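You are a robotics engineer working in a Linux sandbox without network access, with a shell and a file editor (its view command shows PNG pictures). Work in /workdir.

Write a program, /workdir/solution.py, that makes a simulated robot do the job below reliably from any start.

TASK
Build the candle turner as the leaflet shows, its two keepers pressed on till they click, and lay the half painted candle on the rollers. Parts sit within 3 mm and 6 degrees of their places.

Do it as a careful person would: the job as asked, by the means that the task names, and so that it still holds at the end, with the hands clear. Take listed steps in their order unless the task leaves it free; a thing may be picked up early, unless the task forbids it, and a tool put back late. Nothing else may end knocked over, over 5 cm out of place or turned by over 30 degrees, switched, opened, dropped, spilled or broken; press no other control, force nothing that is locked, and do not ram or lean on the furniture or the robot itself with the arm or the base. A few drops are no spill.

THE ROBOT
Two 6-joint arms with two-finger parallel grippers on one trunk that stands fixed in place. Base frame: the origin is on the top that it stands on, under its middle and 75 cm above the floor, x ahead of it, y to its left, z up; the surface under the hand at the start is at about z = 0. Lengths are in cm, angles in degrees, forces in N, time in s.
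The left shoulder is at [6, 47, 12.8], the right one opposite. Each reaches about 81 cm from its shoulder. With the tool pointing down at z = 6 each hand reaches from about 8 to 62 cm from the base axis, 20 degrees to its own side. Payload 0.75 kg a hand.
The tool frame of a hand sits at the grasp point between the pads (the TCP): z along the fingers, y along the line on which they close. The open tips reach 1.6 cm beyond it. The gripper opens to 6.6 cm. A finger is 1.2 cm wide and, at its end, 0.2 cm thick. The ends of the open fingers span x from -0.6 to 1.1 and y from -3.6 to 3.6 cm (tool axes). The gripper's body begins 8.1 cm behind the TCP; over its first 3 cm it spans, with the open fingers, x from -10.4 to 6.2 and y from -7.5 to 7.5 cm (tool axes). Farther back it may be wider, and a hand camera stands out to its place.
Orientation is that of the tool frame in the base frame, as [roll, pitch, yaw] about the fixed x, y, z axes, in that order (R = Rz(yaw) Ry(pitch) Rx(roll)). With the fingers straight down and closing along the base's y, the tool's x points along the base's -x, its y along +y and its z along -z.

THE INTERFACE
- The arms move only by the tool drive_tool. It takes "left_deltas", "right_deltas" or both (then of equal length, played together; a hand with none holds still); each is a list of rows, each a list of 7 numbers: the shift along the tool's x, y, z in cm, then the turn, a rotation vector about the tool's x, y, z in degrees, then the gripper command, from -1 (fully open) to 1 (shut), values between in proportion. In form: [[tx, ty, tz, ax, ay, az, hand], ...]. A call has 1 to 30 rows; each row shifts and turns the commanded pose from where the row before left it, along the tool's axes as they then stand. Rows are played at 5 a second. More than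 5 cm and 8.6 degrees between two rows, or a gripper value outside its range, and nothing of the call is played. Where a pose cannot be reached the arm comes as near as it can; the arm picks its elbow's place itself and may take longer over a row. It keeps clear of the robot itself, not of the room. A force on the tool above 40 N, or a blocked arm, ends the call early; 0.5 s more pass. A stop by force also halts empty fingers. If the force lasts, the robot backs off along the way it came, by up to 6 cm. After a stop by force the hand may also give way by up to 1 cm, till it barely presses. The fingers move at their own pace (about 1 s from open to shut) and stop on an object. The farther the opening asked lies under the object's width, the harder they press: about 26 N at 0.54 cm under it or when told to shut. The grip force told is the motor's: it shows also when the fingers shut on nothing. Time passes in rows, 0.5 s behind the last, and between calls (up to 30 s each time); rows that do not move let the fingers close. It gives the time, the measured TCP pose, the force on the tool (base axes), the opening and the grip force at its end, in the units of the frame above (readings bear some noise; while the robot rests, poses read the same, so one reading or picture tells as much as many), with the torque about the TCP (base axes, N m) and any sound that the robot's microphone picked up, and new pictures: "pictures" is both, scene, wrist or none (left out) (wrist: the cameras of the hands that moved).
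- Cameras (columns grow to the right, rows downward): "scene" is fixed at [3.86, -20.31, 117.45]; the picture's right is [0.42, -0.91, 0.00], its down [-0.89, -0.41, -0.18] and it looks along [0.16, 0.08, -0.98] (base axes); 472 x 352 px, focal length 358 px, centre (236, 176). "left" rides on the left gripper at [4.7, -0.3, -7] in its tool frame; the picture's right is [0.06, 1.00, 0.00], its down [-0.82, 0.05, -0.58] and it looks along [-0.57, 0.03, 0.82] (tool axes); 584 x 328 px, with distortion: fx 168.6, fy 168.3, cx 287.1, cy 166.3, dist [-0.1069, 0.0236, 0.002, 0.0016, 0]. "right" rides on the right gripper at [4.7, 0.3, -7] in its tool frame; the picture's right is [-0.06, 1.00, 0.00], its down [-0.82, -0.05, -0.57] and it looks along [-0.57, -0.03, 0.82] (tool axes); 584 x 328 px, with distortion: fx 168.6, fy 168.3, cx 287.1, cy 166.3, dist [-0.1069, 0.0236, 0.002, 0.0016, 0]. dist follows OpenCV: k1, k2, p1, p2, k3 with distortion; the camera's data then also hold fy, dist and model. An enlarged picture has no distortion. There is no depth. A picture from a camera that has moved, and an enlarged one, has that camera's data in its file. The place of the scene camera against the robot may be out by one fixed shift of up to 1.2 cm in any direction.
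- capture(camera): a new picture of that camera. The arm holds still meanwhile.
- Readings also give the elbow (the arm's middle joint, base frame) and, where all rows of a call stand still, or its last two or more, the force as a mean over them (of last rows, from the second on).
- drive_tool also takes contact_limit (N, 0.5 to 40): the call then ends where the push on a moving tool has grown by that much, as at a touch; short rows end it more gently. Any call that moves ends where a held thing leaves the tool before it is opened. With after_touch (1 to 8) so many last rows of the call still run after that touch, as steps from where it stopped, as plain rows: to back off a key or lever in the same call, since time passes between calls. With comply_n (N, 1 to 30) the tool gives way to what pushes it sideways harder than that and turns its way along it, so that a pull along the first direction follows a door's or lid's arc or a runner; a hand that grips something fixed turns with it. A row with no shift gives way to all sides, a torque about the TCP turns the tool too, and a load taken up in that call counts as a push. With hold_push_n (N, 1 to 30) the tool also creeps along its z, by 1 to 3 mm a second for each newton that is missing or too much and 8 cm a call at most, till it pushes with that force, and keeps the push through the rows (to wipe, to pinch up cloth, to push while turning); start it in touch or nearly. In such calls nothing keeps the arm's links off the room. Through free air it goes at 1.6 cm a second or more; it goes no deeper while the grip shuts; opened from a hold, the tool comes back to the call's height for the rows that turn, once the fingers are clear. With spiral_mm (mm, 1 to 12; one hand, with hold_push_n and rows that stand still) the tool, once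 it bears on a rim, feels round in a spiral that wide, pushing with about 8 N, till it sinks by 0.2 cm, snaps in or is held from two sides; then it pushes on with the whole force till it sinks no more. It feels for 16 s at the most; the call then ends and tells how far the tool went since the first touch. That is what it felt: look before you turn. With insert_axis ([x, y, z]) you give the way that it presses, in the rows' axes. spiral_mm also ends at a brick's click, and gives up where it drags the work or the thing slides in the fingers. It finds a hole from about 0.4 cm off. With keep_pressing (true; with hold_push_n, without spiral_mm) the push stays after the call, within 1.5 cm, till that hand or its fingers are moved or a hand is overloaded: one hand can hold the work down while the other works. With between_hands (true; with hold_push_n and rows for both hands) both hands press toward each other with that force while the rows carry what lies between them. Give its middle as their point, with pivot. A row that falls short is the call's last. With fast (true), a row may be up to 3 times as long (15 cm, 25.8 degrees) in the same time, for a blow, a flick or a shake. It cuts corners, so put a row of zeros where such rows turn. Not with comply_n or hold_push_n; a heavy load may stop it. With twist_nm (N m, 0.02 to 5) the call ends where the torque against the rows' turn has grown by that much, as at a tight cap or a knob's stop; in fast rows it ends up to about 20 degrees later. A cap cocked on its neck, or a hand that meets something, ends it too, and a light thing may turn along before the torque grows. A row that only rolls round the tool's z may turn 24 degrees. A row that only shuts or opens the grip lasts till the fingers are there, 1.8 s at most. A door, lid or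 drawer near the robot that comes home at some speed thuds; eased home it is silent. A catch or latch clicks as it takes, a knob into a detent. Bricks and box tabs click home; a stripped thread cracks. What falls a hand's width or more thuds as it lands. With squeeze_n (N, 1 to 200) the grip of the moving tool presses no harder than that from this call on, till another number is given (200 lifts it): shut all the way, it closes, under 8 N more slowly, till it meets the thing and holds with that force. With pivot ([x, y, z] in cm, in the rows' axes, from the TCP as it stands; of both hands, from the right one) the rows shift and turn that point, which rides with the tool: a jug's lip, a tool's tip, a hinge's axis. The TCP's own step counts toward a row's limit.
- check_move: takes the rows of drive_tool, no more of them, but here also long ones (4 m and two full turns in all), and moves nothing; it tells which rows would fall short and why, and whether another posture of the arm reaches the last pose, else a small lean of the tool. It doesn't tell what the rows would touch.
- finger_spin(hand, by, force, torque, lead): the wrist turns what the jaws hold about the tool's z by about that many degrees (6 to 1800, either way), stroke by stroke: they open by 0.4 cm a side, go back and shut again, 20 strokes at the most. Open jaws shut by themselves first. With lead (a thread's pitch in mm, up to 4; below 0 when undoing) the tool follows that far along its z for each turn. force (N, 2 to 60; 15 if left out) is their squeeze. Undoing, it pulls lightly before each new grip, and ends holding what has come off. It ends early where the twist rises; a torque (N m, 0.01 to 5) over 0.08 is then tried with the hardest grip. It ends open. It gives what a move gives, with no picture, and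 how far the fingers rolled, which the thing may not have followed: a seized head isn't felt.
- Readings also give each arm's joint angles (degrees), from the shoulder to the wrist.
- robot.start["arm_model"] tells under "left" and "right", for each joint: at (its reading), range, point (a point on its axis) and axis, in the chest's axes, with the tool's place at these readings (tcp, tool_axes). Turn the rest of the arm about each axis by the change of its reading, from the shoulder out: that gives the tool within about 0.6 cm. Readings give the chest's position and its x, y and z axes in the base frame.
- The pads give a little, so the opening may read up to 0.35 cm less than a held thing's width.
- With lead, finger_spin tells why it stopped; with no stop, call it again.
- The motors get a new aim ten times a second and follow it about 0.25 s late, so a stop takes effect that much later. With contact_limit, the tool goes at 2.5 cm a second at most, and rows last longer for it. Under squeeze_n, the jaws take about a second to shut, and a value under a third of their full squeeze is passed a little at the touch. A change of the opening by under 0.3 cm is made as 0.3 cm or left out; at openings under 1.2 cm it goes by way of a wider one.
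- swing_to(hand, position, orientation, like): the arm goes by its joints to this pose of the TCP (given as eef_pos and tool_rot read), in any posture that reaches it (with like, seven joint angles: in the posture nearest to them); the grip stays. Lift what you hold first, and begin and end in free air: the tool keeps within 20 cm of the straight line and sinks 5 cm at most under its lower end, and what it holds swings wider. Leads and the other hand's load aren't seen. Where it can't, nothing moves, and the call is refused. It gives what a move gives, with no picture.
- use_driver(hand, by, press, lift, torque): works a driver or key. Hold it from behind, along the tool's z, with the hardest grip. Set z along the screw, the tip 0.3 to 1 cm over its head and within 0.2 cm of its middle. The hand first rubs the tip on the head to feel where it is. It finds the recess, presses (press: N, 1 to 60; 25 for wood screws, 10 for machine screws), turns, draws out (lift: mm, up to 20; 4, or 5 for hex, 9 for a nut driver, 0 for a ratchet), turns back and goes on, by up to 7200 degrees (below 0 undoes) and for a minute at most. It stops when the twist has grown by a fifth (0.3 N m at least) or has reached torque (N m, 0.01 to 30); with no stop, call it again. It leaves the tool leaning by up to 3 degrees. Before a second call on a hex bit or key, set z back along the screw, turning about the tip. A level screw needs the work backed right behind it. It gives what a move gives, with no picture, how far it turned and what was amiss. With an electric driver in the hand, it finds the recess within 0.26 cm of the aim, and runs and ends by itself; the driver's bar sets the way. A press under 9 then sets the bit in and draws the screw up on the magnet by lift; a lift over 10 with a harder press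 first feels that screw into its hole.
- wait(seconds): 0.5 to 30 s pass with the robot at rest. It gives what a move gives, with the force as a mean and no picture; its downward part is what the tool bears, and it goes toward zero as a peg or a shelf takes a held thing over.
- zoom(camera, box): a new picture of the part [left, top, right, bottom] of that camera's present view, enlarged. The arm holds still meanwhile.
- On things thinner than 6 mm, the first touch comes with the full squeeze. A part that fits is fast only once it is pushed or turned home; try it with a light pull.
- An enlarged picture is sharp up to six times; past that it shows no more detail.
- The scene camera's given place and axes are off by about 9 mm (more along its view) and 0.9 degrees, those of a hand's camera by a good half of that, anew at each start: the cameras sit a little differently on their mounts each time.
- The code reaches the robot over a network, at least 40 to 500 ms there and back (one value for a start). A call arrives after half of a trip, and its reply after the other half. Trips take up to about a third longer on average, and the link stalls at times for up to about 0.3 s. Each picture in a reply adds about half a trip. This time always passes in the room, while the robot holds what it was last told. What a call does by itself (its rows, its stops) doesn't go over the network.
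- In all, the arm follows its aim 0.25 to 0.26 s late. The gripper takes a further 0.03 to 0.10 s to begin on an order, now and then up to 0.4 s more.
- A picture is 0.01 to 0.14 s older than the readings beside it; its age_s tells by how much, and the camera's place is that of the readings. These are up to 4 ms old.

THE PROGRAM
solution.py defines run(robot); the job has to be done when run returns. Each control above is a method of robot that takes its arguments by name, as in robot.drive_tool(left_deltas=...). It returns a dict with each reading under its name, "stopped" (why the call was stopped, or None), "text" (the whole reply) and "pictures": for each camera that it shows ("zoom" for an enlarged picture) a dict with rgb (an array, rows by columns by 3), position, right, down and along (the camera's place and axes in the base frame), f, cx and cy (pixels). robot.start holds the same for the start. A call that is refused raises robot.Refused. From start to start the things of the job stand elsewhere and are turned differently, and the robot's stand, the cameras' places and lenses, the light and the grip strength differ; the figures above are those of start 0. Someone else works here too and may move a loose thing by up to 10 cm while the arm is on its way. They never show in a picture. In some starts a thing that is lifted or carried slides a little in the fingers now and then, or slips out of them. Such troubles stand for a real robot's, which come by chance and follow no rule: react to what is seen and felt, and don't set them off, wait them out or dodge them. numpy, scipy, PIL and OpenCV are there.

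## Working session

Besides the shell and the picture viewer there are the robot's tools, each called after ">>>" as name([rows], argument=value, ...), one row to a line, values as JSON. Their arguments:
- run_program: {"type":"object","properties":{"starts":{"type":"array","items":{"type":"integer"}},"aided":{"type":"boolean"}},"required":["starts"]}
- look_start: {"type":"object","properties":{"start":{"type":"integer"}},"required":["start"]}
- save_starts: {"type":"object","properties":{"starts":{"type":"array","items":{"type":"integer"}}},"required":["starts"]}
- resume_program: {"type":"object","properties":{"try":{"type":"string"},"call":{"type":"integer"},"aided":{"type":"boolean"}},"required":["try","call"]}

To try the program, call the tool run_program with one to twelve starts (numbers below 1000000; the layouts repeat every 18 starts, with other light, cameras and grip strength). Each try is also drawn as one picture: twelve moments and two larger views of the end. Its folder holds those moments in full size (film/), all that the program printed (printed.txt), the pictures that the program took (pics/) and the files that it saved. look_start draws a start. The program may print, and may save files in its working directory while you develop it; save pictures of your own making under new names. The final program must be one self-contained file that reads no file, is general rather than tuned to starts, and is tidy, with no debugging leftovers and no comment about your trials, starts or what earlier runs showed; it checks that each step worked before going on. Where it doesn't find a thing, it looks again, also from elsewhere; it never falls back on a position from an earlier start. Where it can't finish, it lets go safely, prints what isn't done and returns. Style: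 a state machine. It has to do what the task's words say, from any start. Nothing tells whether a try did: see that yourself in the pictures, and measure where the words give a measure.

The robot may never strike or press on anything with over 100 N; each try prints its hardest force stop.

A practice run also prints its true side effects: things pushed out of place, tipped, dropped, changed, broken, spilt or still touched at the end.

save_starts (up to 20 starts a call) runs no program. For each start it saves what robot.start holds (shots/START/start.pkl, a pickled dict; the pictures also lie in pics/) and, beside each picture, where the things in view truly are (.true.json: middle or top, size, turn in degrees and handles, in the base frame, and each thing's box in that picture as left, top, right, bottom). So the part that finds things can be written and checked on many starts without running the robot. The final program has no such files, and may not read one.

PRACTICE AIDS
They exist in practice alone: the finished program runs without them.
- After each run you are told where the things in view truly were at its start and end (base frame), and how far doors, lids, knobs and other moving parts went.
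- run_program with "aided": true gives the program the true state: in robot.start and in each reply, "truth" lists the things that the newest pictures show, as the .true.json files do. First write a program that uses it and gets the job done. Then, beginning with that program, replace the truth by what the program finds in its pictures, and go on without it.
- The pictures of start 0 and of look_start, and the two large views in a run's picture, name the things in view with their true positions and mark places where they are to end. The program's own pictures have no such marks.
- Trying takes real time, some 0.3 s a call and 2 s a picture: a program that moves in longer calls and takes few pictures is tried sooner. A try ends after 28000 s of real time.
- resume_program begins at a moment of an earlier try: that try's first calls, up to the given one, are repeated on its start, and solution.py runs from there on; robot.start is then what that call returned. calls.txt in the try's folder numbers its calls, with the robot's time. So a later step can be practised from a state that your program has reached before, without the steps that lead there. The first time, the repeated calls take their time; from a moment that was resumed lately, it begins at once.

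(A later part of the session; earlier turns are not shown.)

```bash
cd /workdir; ls; cat build.sh; wc -l src/*.py dev.py exp3.py
```

```text
__pycache__
build.sh
calib1.py
calib2.py
calib3.py
dbg.py
dev.py
exp0.py
exp1.py
exp2.py
exp3.py
geom.py
kin1.py
kin2.py
mont.py
pics
runs
shots
solution.py
src
start0
tmp
#!/bin/bash
# usage: build.sh [tail]   (no tail: the final program)
cd /workdir; if [ -z "$1" ]; then cat src/*.py > solution.py; else cat src/*.py dev.py "$@" > solution.py; fi
python3 -m py_compile solution.py
   70 src/a_head.py
  172 src/b_solids.py
   73 src/c_models.py
  209 src/d_vision.py
   60 src/e_kin.py
  207 src/f_arm.py
   60 src/g_scene.py
   28 dev.py
   42 exp3.py
  921 total
```

```bash
cd /workdir; cat src/a_head.py src/b_solids.py src/c_models.py
```

```text
"""Builds the candle turner: posts, rollers, keepers, hand rest, lacquer pot, candle.

Every part and the kit board are known as solid models. Pictures are matched to these
models, which tells where the cameras, the fingers and the parts truly are. A state
machine fetches one part after the other, steers it over its seat by sight, presses it
home and checks the result before it goes on. Lengths are in cm, forces in N.
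"""
import itertools

import cv2
import numpy as np
from scipy.spatial.transform import Rotation

# ----------------------------------------------------------------------------- poses

EX, EY, EZ = np.eye(3)
RAD = np.pi / 180


def unit(v):
    return np.asarray(v, float) / (np.linalg.norm(v) + 1e-12)


def turn(axis, degrees):
    return Rotation.from_rotvec(unit(axis) * degrees * RAD).as_matrix()


def rotvec(R):
    return Rotation.from_matrix(R[:3, :3]).as_rotvec()


def pose(p=(0, 0, 0), R=None):
    T = np.eye(4)
    T[:3, 3] = p
    if R is not None:
        T[:3, :3] = R
    return T


def inv(T):
    return pose(-T[:3, :3].T @ T[:3, 3], T[:3, :3].T)


def apply(T, points):
    return np.asarray(points, float) @ T[:3, :3].T + T[:3, 3]


def shifted(T, d):
    return pose(T[:3, 3] + d, T[:3, :3])


def nudged(T, step, pivot):
    """T shifted by step[:3] and turned by step[3:] about pivot, both in outer axes."""
    R = Rotation.from_rotvec(step[3:]).as_matrix()
    return pose(R @ (T[:3, 3] - pivot) + pivot + step[:3], R @ T[:3, :3])


def gap(A, B, at=(0, 0, 0)):
    """The shift of the point `at` and the turn that take pose B to pose A."""
    return np.r_[apply(A, at) - apply(B, at), rotvec(A[:3, :3] @ B[:3, :3].T)]


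def angle(A, B):
    return np.linalg.norm(rotvec(A[:3, :3] @ B[:3, :3].T)) / RAD


def blend(A, B, t):
    return nudged(A, gap(B, A) * t, A[:3, 3])


# ----------------------------------------------------------------------------- solids

# Materials: typical RGB, and the spread of log brightness and of log colour ratios.
MATERIALS = {
    "unknown": ((128, 128, 128), 3.0, 1.0),
    "mat": ((92, 116, 150), 0.35, 0.08),
    "table": ((195, 145, 92), 0.40, 0.14),
    "wood": ((190, 140, 82), 0.55, 0.16),
    "walnut": ((100, 62, 45), 0.50, 0.14),
    "felt": ((108, 128, 98), 0.40, 0.09),
    "pink": ((205, 68, 105), 0.40, 0.22),
    "lid": ((225, 215, 205), 0.35, 0.11),
    "wax": ((222, 215, 220), 0.30, 0.10),
    "mint": ((160, 220, 205), 0.30, 0.10),
    "grey": ((130, 134, 138), 0.38, 0.08),
    "rubber": ((55, 57, 58), 0.40, 0.08),
    "steel": ((165, 162, 160), 0.55, 0.15),
    "finger": ((42, 40, 40), 0.40, 0.12),
}
MATERIAL = {name: i for i, name in enumerate(MATERIALS)}


def tones(rgb):
    """Log brightness and two log colour ratios."""
    v = np.log(np.asarray(rgb, np.float32) + 8)
    return np.stack([v.mean(-1), v[..., 0] - v[..., 1], v[..., 1] - v[..., 2]], -1)


TONE = tones([m[0] for m in MATERIALS.values()])
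SPREAD = np.array([(m[1], m[2], m[2]) for m in MATERIALS.values()])


class Solid:
    """A convex piece along one axis: one outline or two for its ends, or a middle and two radii."""

    def __init__(self, material, axis, ends, outline, radii=None, cut=False, lines=True):
        self.material, self.cut, self.lines = MATERIAL[material], cut, lines
        self.ends, self.radii = ends, radii
        self.frame = np.roll(np.eye(3), -axis - 1, axis=0)
        outline = np.asarray(outline, float)
        if radii is None:
            rings = outline if outline.ndim == 3 else [outline, outline]
        else:
            self.middle = outline
            a = np.arange(20) * np.pi / 10
            rings = [outline + 1.006 * r * np.c_[np.cos(a), np.sin(a)] for r in radii]
        low, high = (np.c_[r, np.full(len(r), e)] @ self.frame for r, e in zip(rings, ends))
        self.corners = np.r_[low, high]
        self.centre = self.corners.mean(0)
        self.size = np.linalg.norm(self.corners - self.centre, axis=1).max()
        sides = np.cross(np.roll(low, -1, 0) - low, high - low)
        sides /= np.linalg.norm(sides, axis=1)[:, None]
        sides *= np.sign(((low - self.centre) * sides).sum(1))[:, None]
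        self.normals = np.r_[sides, [-self.frame[2], self.frame[2]]]
        self.offsets = np.r_[(sides * low).sum(1), -ends[0], ends[1]]
        self.segments = (np.r_[low, high, low], np.r_[np.roll(low, -1, 0), np.roll(high, -1, 0), high])

    def span(self, origin, rays):
        """Where rays enter and leave the piece, and through which faces."""
        slope = rays @ self.normals.T
        slope[np.abs(slope) < 1e-9] = 1e-9
        t = (self.offsets - self.normals @ origin) / slope
        enter, leave = np.where(slope < 0, t, -np.inf), np.where(slope > 0, t, np.inf)
        i, j, k = enter.argmax(1), leave.argmin(1), np.arange(len(rays))
        return enter[k, i], leave[k, j], self.normals[i], self.normals[j]

    def edges(self, eye):
        """The straight stretches (starts, ends) that may show as lines from `eye`."""
        if self.radii is None:
            return self.segments
        (a0, a1), (r0, r1) = self.ends, self.radii
        e = self.frame @ eye - [*self.middle, 0]
        reach = (r0 + (r1 - r0) * (e[2] - a0) / (a1 - a0)) / (np.hypot(e[0], e[1]) + 1e-9)
        limb = np.arctan2(e[1], e[0]) + np.arccos(np.clip(reach, -1, 1)) * np.array([-1, 1])
        n = 32 if max(r0, r1) > 0.6 else 12
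        a, w = np.arange(n) * 2 * np.pi / n, np.pi / n

        def ring(r, at, a):
            return np.c_[self.middle + r * np.c_[np.cos(a), np.sin(a)], np.full(len(a), at)] @ self.frame

        s = 1 + w * w / 3
        return (np.r_[ring(r0, a0, limb), ring(r0 * s, a0, a - w), ring(r1 * s, a1, a - w)],
                np.r_[ring(r1, a1, limb), ring(r0 * s, a0, a + w), ring(r1 * s, a1, a + w)])


def block(material, x, y, z, **options):
    (x0, x1), (y0, y1) = sorted(x), sorted(y)
    return Solid(material, 2, z, [(x0, y0), (x1, y0), (x1, y1), (x0, y1)], **options)


def rod(material, axis, ends, radius, middle=(0, 0), end_radius=None, **options):
    radii = (radius, radius if end_radius is None else end_radius)
    if ends[0] > ends[1]:
        ends, radii = ends[::-1], radii[::-1]
    return Solid(material, axis, ends, middle, radii, **options)


def both(half, about=0.0):
    return about - half, about + half


class Shape:
    """Solids, of which the first may have others cut out of it."""

    def __init__(self, *solids):
        self.solids = solids
        self.filled = [s for s in solids if not s.cut]
        self.cuts = [s for s in solids if s.cut]
        self.corners = np.concatenate([s.corners for s in self.filled])
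        self.low, self.high = self.corners.min(0), self.corners.max(0)
        self.centre = (self.low + self.high) / 2
        self.size = np.linalg.norm(self.corners - self.centre, axis=1).max()

    def trace(self, origin, rays):
        """Depth, material, normal and hollowness of what each unit ray meets first."""
        n = len(rays)
        depth, material = np.full(n, np.inf), np.zeros(n, int)
        normal, hollow = np.zeros((n, 3)), np.zeros(n, bool)
        for s in self.filled:
            k = rays_near(origin, rays, s.centre, s.size)
            if not len(k):
                continue
            t, out, face, _ = s.span(origin, rays[k])
            inside = np.zeros(len(k), bool)
            if s is self.filled[0] and self.cuts:
                spans = [c.span(origin, rays[k]) for c in self.cuts]
                for t0, t1, _, wall in spans + spans:
                    m = (t0 <= t + 1e-4) & (t < t1)
                    t[m], face[m], inside[m] = t1[m], -wall[m], True
            m = (t < out) & (t > 0) & (t < depth[k])
            k = k[m]
            depth[k], material[k], normal[k], hollow[k] = t[m], s.material, face[m], inside[m]
        return depth, material, normal, hollow

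    def distance(self, points):
        """How far points lie outside the shape, at least; negative inside."""
        return np.min([(points @ s.normals.T - s.offsets).max(1) for s in self.filled], axis=0)


def rays_near(origin, rays, centre, size):
    d = centre - origin
    along = rays @ d
    return np.flatnonzero((d @ d - along ** 2 < size ** 2) & (along > -size))


class Body:
    """A shape at a pose."""

    def __init__(self, shape, T):
        self.shape, self.T = shape, T

    @property
    def centre(self):
        return apply(self.T, self.shape.centre)


def trace(bodies, origin, rays):
    """For unit rays: depth, index of the body (-1 for none), material, normal, hollowness."""
    n = len(rays)
    depth, which, material = np.full(n, np.inf), np.full(n, -1), np.zeros(n, int)
    normal, hollow = np.zeros((n, 3)), np.zeros(n, bool)
    for i, b in enumerate(bodies):
        k = rays_near(origin, rays, b.centre, b.shape.size)
        if len(k):
            R = b.T[:3, :3]
            t, mat, face, inside = b.shape.trace((origin - b.T[:3, 3]) @ R, rays[k] @ R)
            m = t < depth[k]
            k = k[m]
            depth[k], which[k], material[k], normal[k], hollow[k] = t[m], i, mat[m], face[m] @ R.T, inside[m]
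    return depth, which, material, normal, hollow


# ----------------------------------------------------------------------------- the kit

# The kit's frame lies on the table under the middle of the turner's base: x away from the
# robot, y to its left. Posts and keepers are long in their x, the other parts in their y.
BOARD_TOP, BASE_TOP, SOCKET_FLOOR = 0.9, 2.7, 1.5
BOARD_X, BOARD_Y = both(17, 0.5), both(38)
SIDES = (-1, 1)


def pin(x, y, foot, top, radius):
    return [rod("steel", 2, (foot, top - radius / 3), radius, (x, y)),
            rod("steel", 2, (top - radius / 3, top), radius, (x, y), radius * 0.68)]


def kit_shape():
    solids = [block("wood", both(6), both(11.2), (BOARD_TOP, BASE_TOP)),
              rod("wood", 2, (SOCKET_FLOOR, BASE_TOP), 1.55, (-4, -8.8), cut=True),
              block("mat", both(16.93, 0.5), both(37.93), (BOARD_TOP - 0.01, BOARD_TOP)),
              block("table", BOARD_X, BOARD_Y, (0, BOARD_TOP - 0.01), lines=False),
              block("table", (-45, 38), (-41, 90), (-1, 0), lines=False)]
    for s in SIDES:
        solids += [block("wood", both(2.83, 1.5), both(0.73, 8.5 * s), (SOCKET_FLOOR, BASE_TOP), cut=True),
                   block("wood", (-11.8, -2.2), both(0.4, 24 + 5 * s), (BOARD_TOP, 2.9)),
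                   block("wood", (-6, -2), both(0.4, -22.75 + 3.25 * s), (BOARD_TOP, 2.6)),
                   *pin(-4, 2.5 + 5.5 * s, BASE_TOP, 4.3, 0.4)]
        for t in SIDES:
            solids += [block("wood", (4.1 * s, 6.9 * s), (11.3 * t, 12.1 * t), (BOARD_TOP, 1.4)),
                       block("wood", (6.1 * s, 6.9 * s), (9.3 * t, 11.3 * t), (BOARD_TOP, 1.4)),
                       block("wood", (3, 7), (17.5 * s + 0.8 * t, 17.5 * s + 1.4 * t), (BOARD_TOP, 1.7))]
    return Shape(*solids)


def post_shape():
    solids = [block("wood", both(2.8), both(0.7), (0, 6.1))]
    for s in SIDES:
        notch = [(4.75, -0.15), (4.97, -0.325), (6.1, -0.325), (6.1, 0.325), (4.97, 0.325), (4.75, 0.15)]
        mouth = [(5.85, -0.325), (6.1, -0.46), (6.1, 0.46), (5.85, 0.325)]
        solids += [Solid("wood", 1, both(0.7), np.array(o) + [0, 1.1 * s], cut=True) for o in (notch, mouth)]
        solids += pin(2.2 * s, 0, 6.1, 6.9, 0.25)
    return Shape(*solids)


def roller_shape(material, knob):
    solids = [rod(material, 1, both(7.2), 0.9), rod("steel", 1, both(7.6), 0.42),
              rod("steel", 1, (-9.9 if knob else -9.4, 9.4), 0.27)]
    return Shape(*solids, *[rod("pink", 1, (-11.2, -9.9), 1.4)] * knob)


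KIT = kit_shape()
POST = post_shape()
PLAIN_ROLLER = roller_shape("grey", False)
DRIVE_ROLLER = roller_shape("rubber", True)
KEEPER = Shape(block("walnut", both(2.9), both(0.8), (0, 1.6)))
REST = Shape(block("walnut", both(1.1), both(7), (0, 1.8)), block("felt", both(1.1), both(7), (1.8, 3)))
POT = Shape(rod("pink", 2, (0, 2.7), 1.5), rod("lid", 2, (2.7, 3.6), 1.6))
CANDLE = Shape(rod("mint", 1, (1.9, 7.1), 1.1), rod("wax", 1, (-3.5, 1.9), 1.1),
               rod("wax", 1, (-3.5, -4.7), 1.1, end_radius=0.92), rod("wax", 1, (-4.7, -6.2), 0.92, end_radius=0.16),
               rod("wax", 1, (-6.2, -7.1), 0.12))


def finger_shape(opening):
    """Both fingers in the tool's frame."""
    def ring(s, x0, x1, y0, y1):
        y0, y1 = s * (0.505 * opening + y0), s * (0.505 * opening + y1)
        return [(x0, y0), (x1, y0), (x1, y1), (x0, y1)]

    tips = [Solid("finger", 2, (-2.4, 1.6), [ring(s, -1.66, 1.65, 0.41, 1.86), ring(s, -0.14, 0.89, -0.01, 0.06)])
            for s in SIDES]
    roots = [Solid("finger", 2, (-8.1, -2.4), [ring(s, -3.2, 3.4, 0.6, 3.6), ring(s, -1.8, 2.0, 0.35, 2.3)],
                   lines=False) for s in SIDES]
    return Shape(*tips, *roots)
```

```bash
cd /workdir; cat src/d_vision.py src/e_kin.py
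```

```text
# ----------------------------------------------------------------------------- pictures


def camera_pose(picture):
    u, _, vt = np.linalg.svd(np.c_[picture["right"], picture["down"], picture["along"]])
    return pose(picture["position"], u @ vt)


class View:
    """A picture without distortion; T is the camera's pose (x right, y down, z along)."""

    def __init__(self, picture, T=None):
        rgb = np.asarray(picture["rgb"], np.uint8)
        self.f, self.c = picture["f"], np.array([picture["cx"], picture["cy"]]) - 0.5
        self.T = camera_pose(picture) if T is None else T
        if picture.get("dist") is not None:
            K = np.array([[self.f, 0, self.c[0]], [0, picture.get("fy", self.f), self.c[1]], [0, 0, 1]])
            rgb = cv2.undistort(rgb, K, np.array(picture["dist"], float), None,
                                np.array([[self.f, 0, self.c[0]], [0, self.f, self.c[1]], [0, 0, 1]]))
        self.rgb = rgb
        self.size = np.array(rgb.shape[1::-1])
        self.smooth = cv2.GaussianBlur(rgb.astype(np.float32), (0, 0), 0.8)
        self.cast = np.zeros(3)

    @property
    def eye(self):
        return self.T[:3, 3]

    def project(self, points):
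        p = (np.atleast_2d(points) - self.eye) @ self.T[:3, :3]
        z = np.maximum(p[:, 2], 1e-3)
        return self.c + self.f * p[:, :2] / z[:, None], p[:, 2]

    def rays(self, pixels):
        d = np.c_[(np.atleast_2d(pixels) - self.c) / self.f, np.ones(len(np.atleast_2d(pixels)))]
        return (d / np.linalg.norm(d, axis=1)[:, None]) @ self.T[:3, :3].T

    def on_level(self, pixels, z):
        d = self.rays(pixels)
        return self.eye + d * ((z - self.eye[2]) / np.minimum(d[:, 2], -1e-3))[:, None]

    def shows(self, pixels, margin=0):
        return ((pixels >= margin) & (pixels <= self.size - 1 - margin)).all(-1)

    def colours(self, pixels):
        flat = pixels.reshape(-1, 2).astype(np.float32)
        pad = -len(flat) % 512
        grid = np.r_[flat, np.zeros((pad, 2), np.float32)].reshape(-1, 512, 2)
        out = cv2.remap(self.smooth, grid, None, cv2.INTER_LINEAR, borderMode=cv2.BORDER_REPLICATE)
        return out.reshape(-1, 3)[:len(flat)].reshape(*pixels.shape[:-1], 3)

    def likeness(self, tone, material):
        """From 0 to 1: how well tones suit materials."""
        d = (tone - self.cast - TONE[material]) / SPREAD[material]
        return (1 + (d * d).sum(-1) / 6) ** -3.0


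class Outline:
    """Points on the lines that some bodies should show in a view, and what lies on both sides."""

    def __init__(self, view, targets, others=(), spacing=5.0, limit=900):
        self.view = view
        bodies = list(targets) + [b for b in others if not any(b is t for t in targets)]
        a, b, owner, self.source = [], [], [], []
        for i, body in enumerate(targets):
            eye = apply(inv(body.T), view.eye)
            for j, s in enumerate(body.shape.solids):
                if s.lines:
                    start, end = s.edges(eye)
                    a.append(apply(body.T, start))
                    b.append(apply(body.T, end))
                    owner.append(np.c_[np.full(len(start), i), np.full(len(start), j), np.arange(len(start))])
        a, b, owner = np.concatenate(a), np.concatenate(b), np.concatenate(owner)
        length = np.linalg.norm(b - a, axis=1)
        way = (b - a) / (length[:, None] + 1e-9)
        nearest = a + way * np.clip(((view.eye - a) * way).sum(1), 0, length)[:, None]
        pixels = length * view.f / np.maximum(np.linalg.norm(nearest - view.eye, axis=1), 3)
        count = np.floor(np.minimum(pixels / spacing, 150) + np.arange(len(a)) * 0.618 % 1).astype(int)
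        line = np.repeat(np.arange(len(a)), count)
        part = (np.arange(len(line)) - np.repeat(np.cumsum(count) - count, count) + 0.5) / count[line]
        points = a[line] + (b - a)[line] * part[:, None]
        uv, z = view.project(points)
        along = view.project(points + 0.02 * way[line])[0] - uv
        stretch = np.linalg.norm(along, axis=1)
        k = np.flatnonzero((z > 2) & view.shows(uv, 3) & (stretch > 0.002 * view.f / np.maximum(z, 1)))
        k = k[np.linspace(0, len(k) - 1, min(len(k), 4 * limit)).astype(int)]
        points, uv, line, part = points[k], uv[k], line[k], part[k]
        across = along[k][:, ::-1] * [1, -1] / stretch[k, None]
        far = np.linalg.norm(points - view.eye, axis=1)
        n = len(k)
        sides = np.r_[uv - 1.6 * across, uv + 1.6 * across]
        depth, which, material, normal, hollow = (
            v.reshape(2, n, *v.shape[1:]) for v in trace(bodies, view.eye, view.rays(sides)))
        slack = 0.08 + 7 * far / view.f
        mine = (which == owner[line, 0]) & (np.abs(depth - far) < slack)
        step = np.abs(np.minimum(depth[0], 1e3) - np.minimum(depth[1], 1e3)) > 2 * slack
        crease = (normal[0] * normal[1]).sum(1) < 0.75
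        differ = material[0] != material[1]
        k = np.flatnonzero(mine.any(0) & (depth > far - slack).all(0) & (differ | step | crease))
        k = k[np.linspace(0, len(k) - 1, min(len(k), limit)).astype(int)]
        self.points, self.uv, self.across, self.far = points[k], uv[k], across[k], far[k]
        self.material, self.line, self.source = material[:, k], line[k], np.c_[owner[line[k]], part[k]]
        light = 0.55 * np.maximum(normal[:, k, 2], 0) - 0.45 * hollow[:, k]
        self.shade = light[1] - light[0]
        self.plain = ~differ[k]

    def __len__(self):
        return len(self.points)

    def strength(self, before, after, slope):
        """How well a change from the tones before to those after passes for each point's line."""
        m = self.material.reshape(2, -1, *[1] * (before.ndim - 2))
        change = after - before
        fit = np.sqrt(self.view.likeness(before, m[0]) * self.view.likeness(after, m[1]))
        known = (m[0] > 0) & (m[1] > 0)
        expected = (TONE[m[1]] - TONE[m[0]]) * [0.5, 1, 1]
        expected[..., 0] += 0.5 * self.shade.reshape(m[0].shape)
        change = change * [0.5, 1, 1]
        size = np.linalg.norm(expected, axis=-1)
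        agree = (change * expected).sum(-1) / (np.linalg.norm(change, axis=-1) * size + 1e-6)
        sure = known * np.clip(size / 0.2, 0, 1)
        return fit * (1 - sure * 0.85 * np.clip(0.6 - agree, 0, 1)) * slope / (slope + 0.035)

    def candidates(self, reach):
        """Pixels (n, 4, 2) on each point's normal where its line may be, and their weights."""
        t = np.arange(-reach - 3, reach + 4.0)
        line = self.uv[:, None] + t[:, None] * self.across[:, None]
        side = self.across[:, None, ::-1] * [1.5, -1.5]
        rgb = sum(self.view.colours(line + k * side) for k in (-1, 0, 1)) / 3
        tone = tones(rgb)
        level = np.linalg.norm(rgb[:, 2:] - rgb[:, :-2], axis=-1)[:, 1:-1]
        slope = np.linalg.norm((tone[:, 4:-2] - tone[:, 2:-4]) * [0.7, 1, 1], axis=-1) / 2
        left, middle, right = level[:, :-2], level[:, 1:-1], level[:, 2:]
        peak = (middle >= left) & (middle > right) & self.view.shows(line[:, 3:-3], 2)
        weight = self.strength(tone[:, :-6] * 0.5 + tone[:, 1:-5] * 0.5,
                               tone[:, 6:] * 0.5 + tone[:, 5:-1] * 0.5, slope) * peak
        at = t[3:-3] + np.clip(0.5 * (left - right) / np.minimum(left - 2 * middle + right, -1e-6), -0.5, 0.5)
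        best = np.argsort(-weight, axis=1)[:, :4]
        at, weight = np.take_along_axis(at, best, 1), np.take_along_axis(weight, best, 1)
        return self.uv[:, None] + at[..., None] * self.across[:, None], weight

    def best_shift(self, reach):
        """The shift in pixels, within reach, that lays the outline best on the picture."""
        step = max(1.0, reach / 14)
        g = np.arange(-reach, reach + step / 2, step)
        shifts = np.stack(np.meshgrid(g, g), -1).reshape(-1, 2)
        at = self.uv[:, None] + shifts
        w = self.across[:, None] * max(2.0, 0.9 * step)
        before, after = tones(self.view.colours(at - w)), tones(self.view.colours(at + w))
        slope = np.linalg.norm((after - before) * [0.7, 1, 1], axis=-1) / 6
        score = (self.strength(before, after, slope) * self.view.shows(at)).mean(0)
        return shifts[np.argmax(score * (1 - 0.1 * (shifts ** 2).sum(1) / reach ** 2))]


class Fit:
    """The outcome of matching: the move, its covariance, and the share of lines found."""

    def __init__(self, move, covariance, found, count):
        self.move, self.covariance, self.found, self.count = move, covariance, found, count


def match(views, targets, others, doubt, pivot, cameras=False, reach=(14, 7, 4), carried=()):
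    """Finds the rigid move about pivot that lays the targets' lines on the pictures.

    doubt is the move's covariance, or its six standard deviations. Nothing is changed:
    with `cameras`, the views (and the bodies `carried` with them) are thought to be off,
    and the inverse of the move corrects them.
    """
    doubt = np.asarray(doubt, float)
    prior = np.linalg.inv(np.diag(doubt ** 2) if doubt.ndim == 1 else doubt)
    state, H, found, count = np.zeros(6), prior, 0.0, 0
    for r in reach:
        move = nudged(np.eye(4), state, pivot)
        moved = [Body(b.shape, move @ b.T) for b in targets]
        rest = [Body(b.shape, move @ b.T) if cameras else b
                for b in others if not any(b is t for t in targets)] + list(carried)
        lines = [o for o in (Outline(v, moved, rest) for v in views) if len(o) > 3]
        if not lines:
            return Fit(move, np.linalg.inv(prior), 0.0, 0)
        if r > 20:
            seen = [(o, o.uv[:, None] + o.best_shift(r), np.full((len(o), 1), 0.3))
                    for o in (Outline(o.view, moved, rest, limit=160) for o in lines)]
        else:
            seen = [(o, *o.candidates(r)) for o in lines]
        start = [apply(inv(move), o.points) for o, _, _ in seen]
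        for width in np.geomspace(0.6 * r, max(1.0, 0.2 * r), 6) * (3 if r > 20 else 1):
            move = nudged(np.eye(4), state, pivot)
            H, g, found, count = prior.copy(), -prior @ state, 0.0, 0
            for (o, pixels, weight), points in zip(seen, start):
                view, points = o.view, apply(move, points)
                uv, z = view.project(points)
                miss = ((pixels - uv[:, None]) * o.across[:, None]).sum(-1)
                weight = weight / (1 + (miss / width) ** 2) ** 2
                k, best = np.arange(len(uv)), weight.argmax(1)
                miss, weight = miss[k, best], weight[k, best]
                pull = np.c_[o.across, -((uv - view.c) * o.across).sum(1) / view.f] * (view.f / z)[:, None]
                pull = pull @ view.T[:3, :3].T
                J = np.c_[pull, np.cross(points - pivot - state[:3], pull)]
                crowd = 1 + np.bincount(o.line)[o.line] / 6
                w = np.minimum(2 * weight, 1) / crowd / (0.5 + (0.02 * view.f / z) ** 2)
                H += J.T @ (J * w[:, None])
                g += J.T @ (w * miss)
                clear = np.where(o.plain, 0.4, 1.0)
                found += (clear * np.minimum(weight / 0.15, 1) * (np.abs(miss) < 1.5 + 0.05 * view.f / z)).sum()
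                count += clear.sum()
            state = state + np.linalg.solve(H, g)
    return Fit(nudged(np.eye(4), state, pivot), np.linalg.inv(H), found / count, count)


# ----------------------------------------------------------------------------- kinematics


def rot_y(a):
    c, s = np.cos(a), np.sin(a)
    return np.array([[c, 0, s], [0, 1, 0], [-s, 0, c]])


def rot_z(a):
    c, s = np.cos(a), np.sin(a)
    return np.array([[c, -s, 0], [s, c, 0], [0, 0, 1]])


class Linkage:
    """One arm's six joints (radians): waist, shoulder, elbow, forearm roll, wrist, tool roll."""

    def __init__(self, model, chest):
        points = np.array(model["point"], float) + chest
        self.shoulder = points[1]
        self.upper = np.linalg.norm(points[3] - points[1])
        self.fore = np.linalg.norm(points[5] - points[3])
        self.hand = np.linalg.norm(np.array(model["tcp"]) + chest - points[5])
        rise = points[3] - points[1]
        ahead = np.cross(model["axis"][1], EZ)
        self.crank = np.arctan2(rise @ ahead, rise[2]) - model["at"][1] * RAD
        self.range = np.delete(np.array(model["range"], float), 2, 0) * RAD

    def chain(self, q):
        """The tool's pose, and each joint's axis and a point on it."""
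        waist = rot_z(q[0])
        elbow = self.shoulder + waist @ rot_y(q[1] + self.crank)[:, 2] * self.upper
        fore = waist @ rot_y(q[1] + q[2]) @ rot_z(q[3])
        wrist = elbow + fore[:, 2] * self.fore
        R = fore @ rot_y(q[4]) @ rot_z(q[5])
        axes = np.array([EZ, waist[:, 1], waist[:, 1], fore[:, 2], fore[:, 1], R[:, 2]])
        points = np.array([self.shoulder, self.shoulder, elbow, wrist, wrist, wrist])
        return pose(wrist + R[:, 2] * self.hand, R), axes, points

    def tool(self, q):
        return self.chain(q)[0]

    def joints(self, T):
        """The joints for a pose, with the elbow up and the wrist bent down."""
        d = T[:3, 3] - T[:3, 2] * self.hand - self.shoulder
        far = np.linalg.norm(d)
        a, b = self.upper, self.fore
        bend = np.arccos(np.clip((far ** 2 - a * a - b * b) / (2 * a * b), -1, 1))
        lean = np.arctan2(np.hypot(d[0], d[1]), d[2]) - np.arctan2(b * np.sin(bend), a + b * np.cos(bend))
        waist = np.arctan2(d[1], d[0])
        W = (rot_z(waist) @ rot_y(lean + bend)).T @ T[:3, :3]
        return np.array([waist, lean - self.crank, bend + self.crank, np.arctan2(W[1, 2], W[0, 2]),
                         np.arccos(np.clip(W[2, 2], -1, 1)), np.arctan2(W[2, 1], -W[2, 0])])

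    def margin(self, T):
        """Degrees by which a pose stays clear of the joints' ends and of stretched postures."""
        q = self.joints(T)
        return min(np.minimum(q - self.range[:, 0], self.range[:, 1] - q).min(), q[2] - self.crank - 20 * RAD,
                   q[4] - 10 * RAD, 115 * RAD - abs(q[3])) / RAD
```

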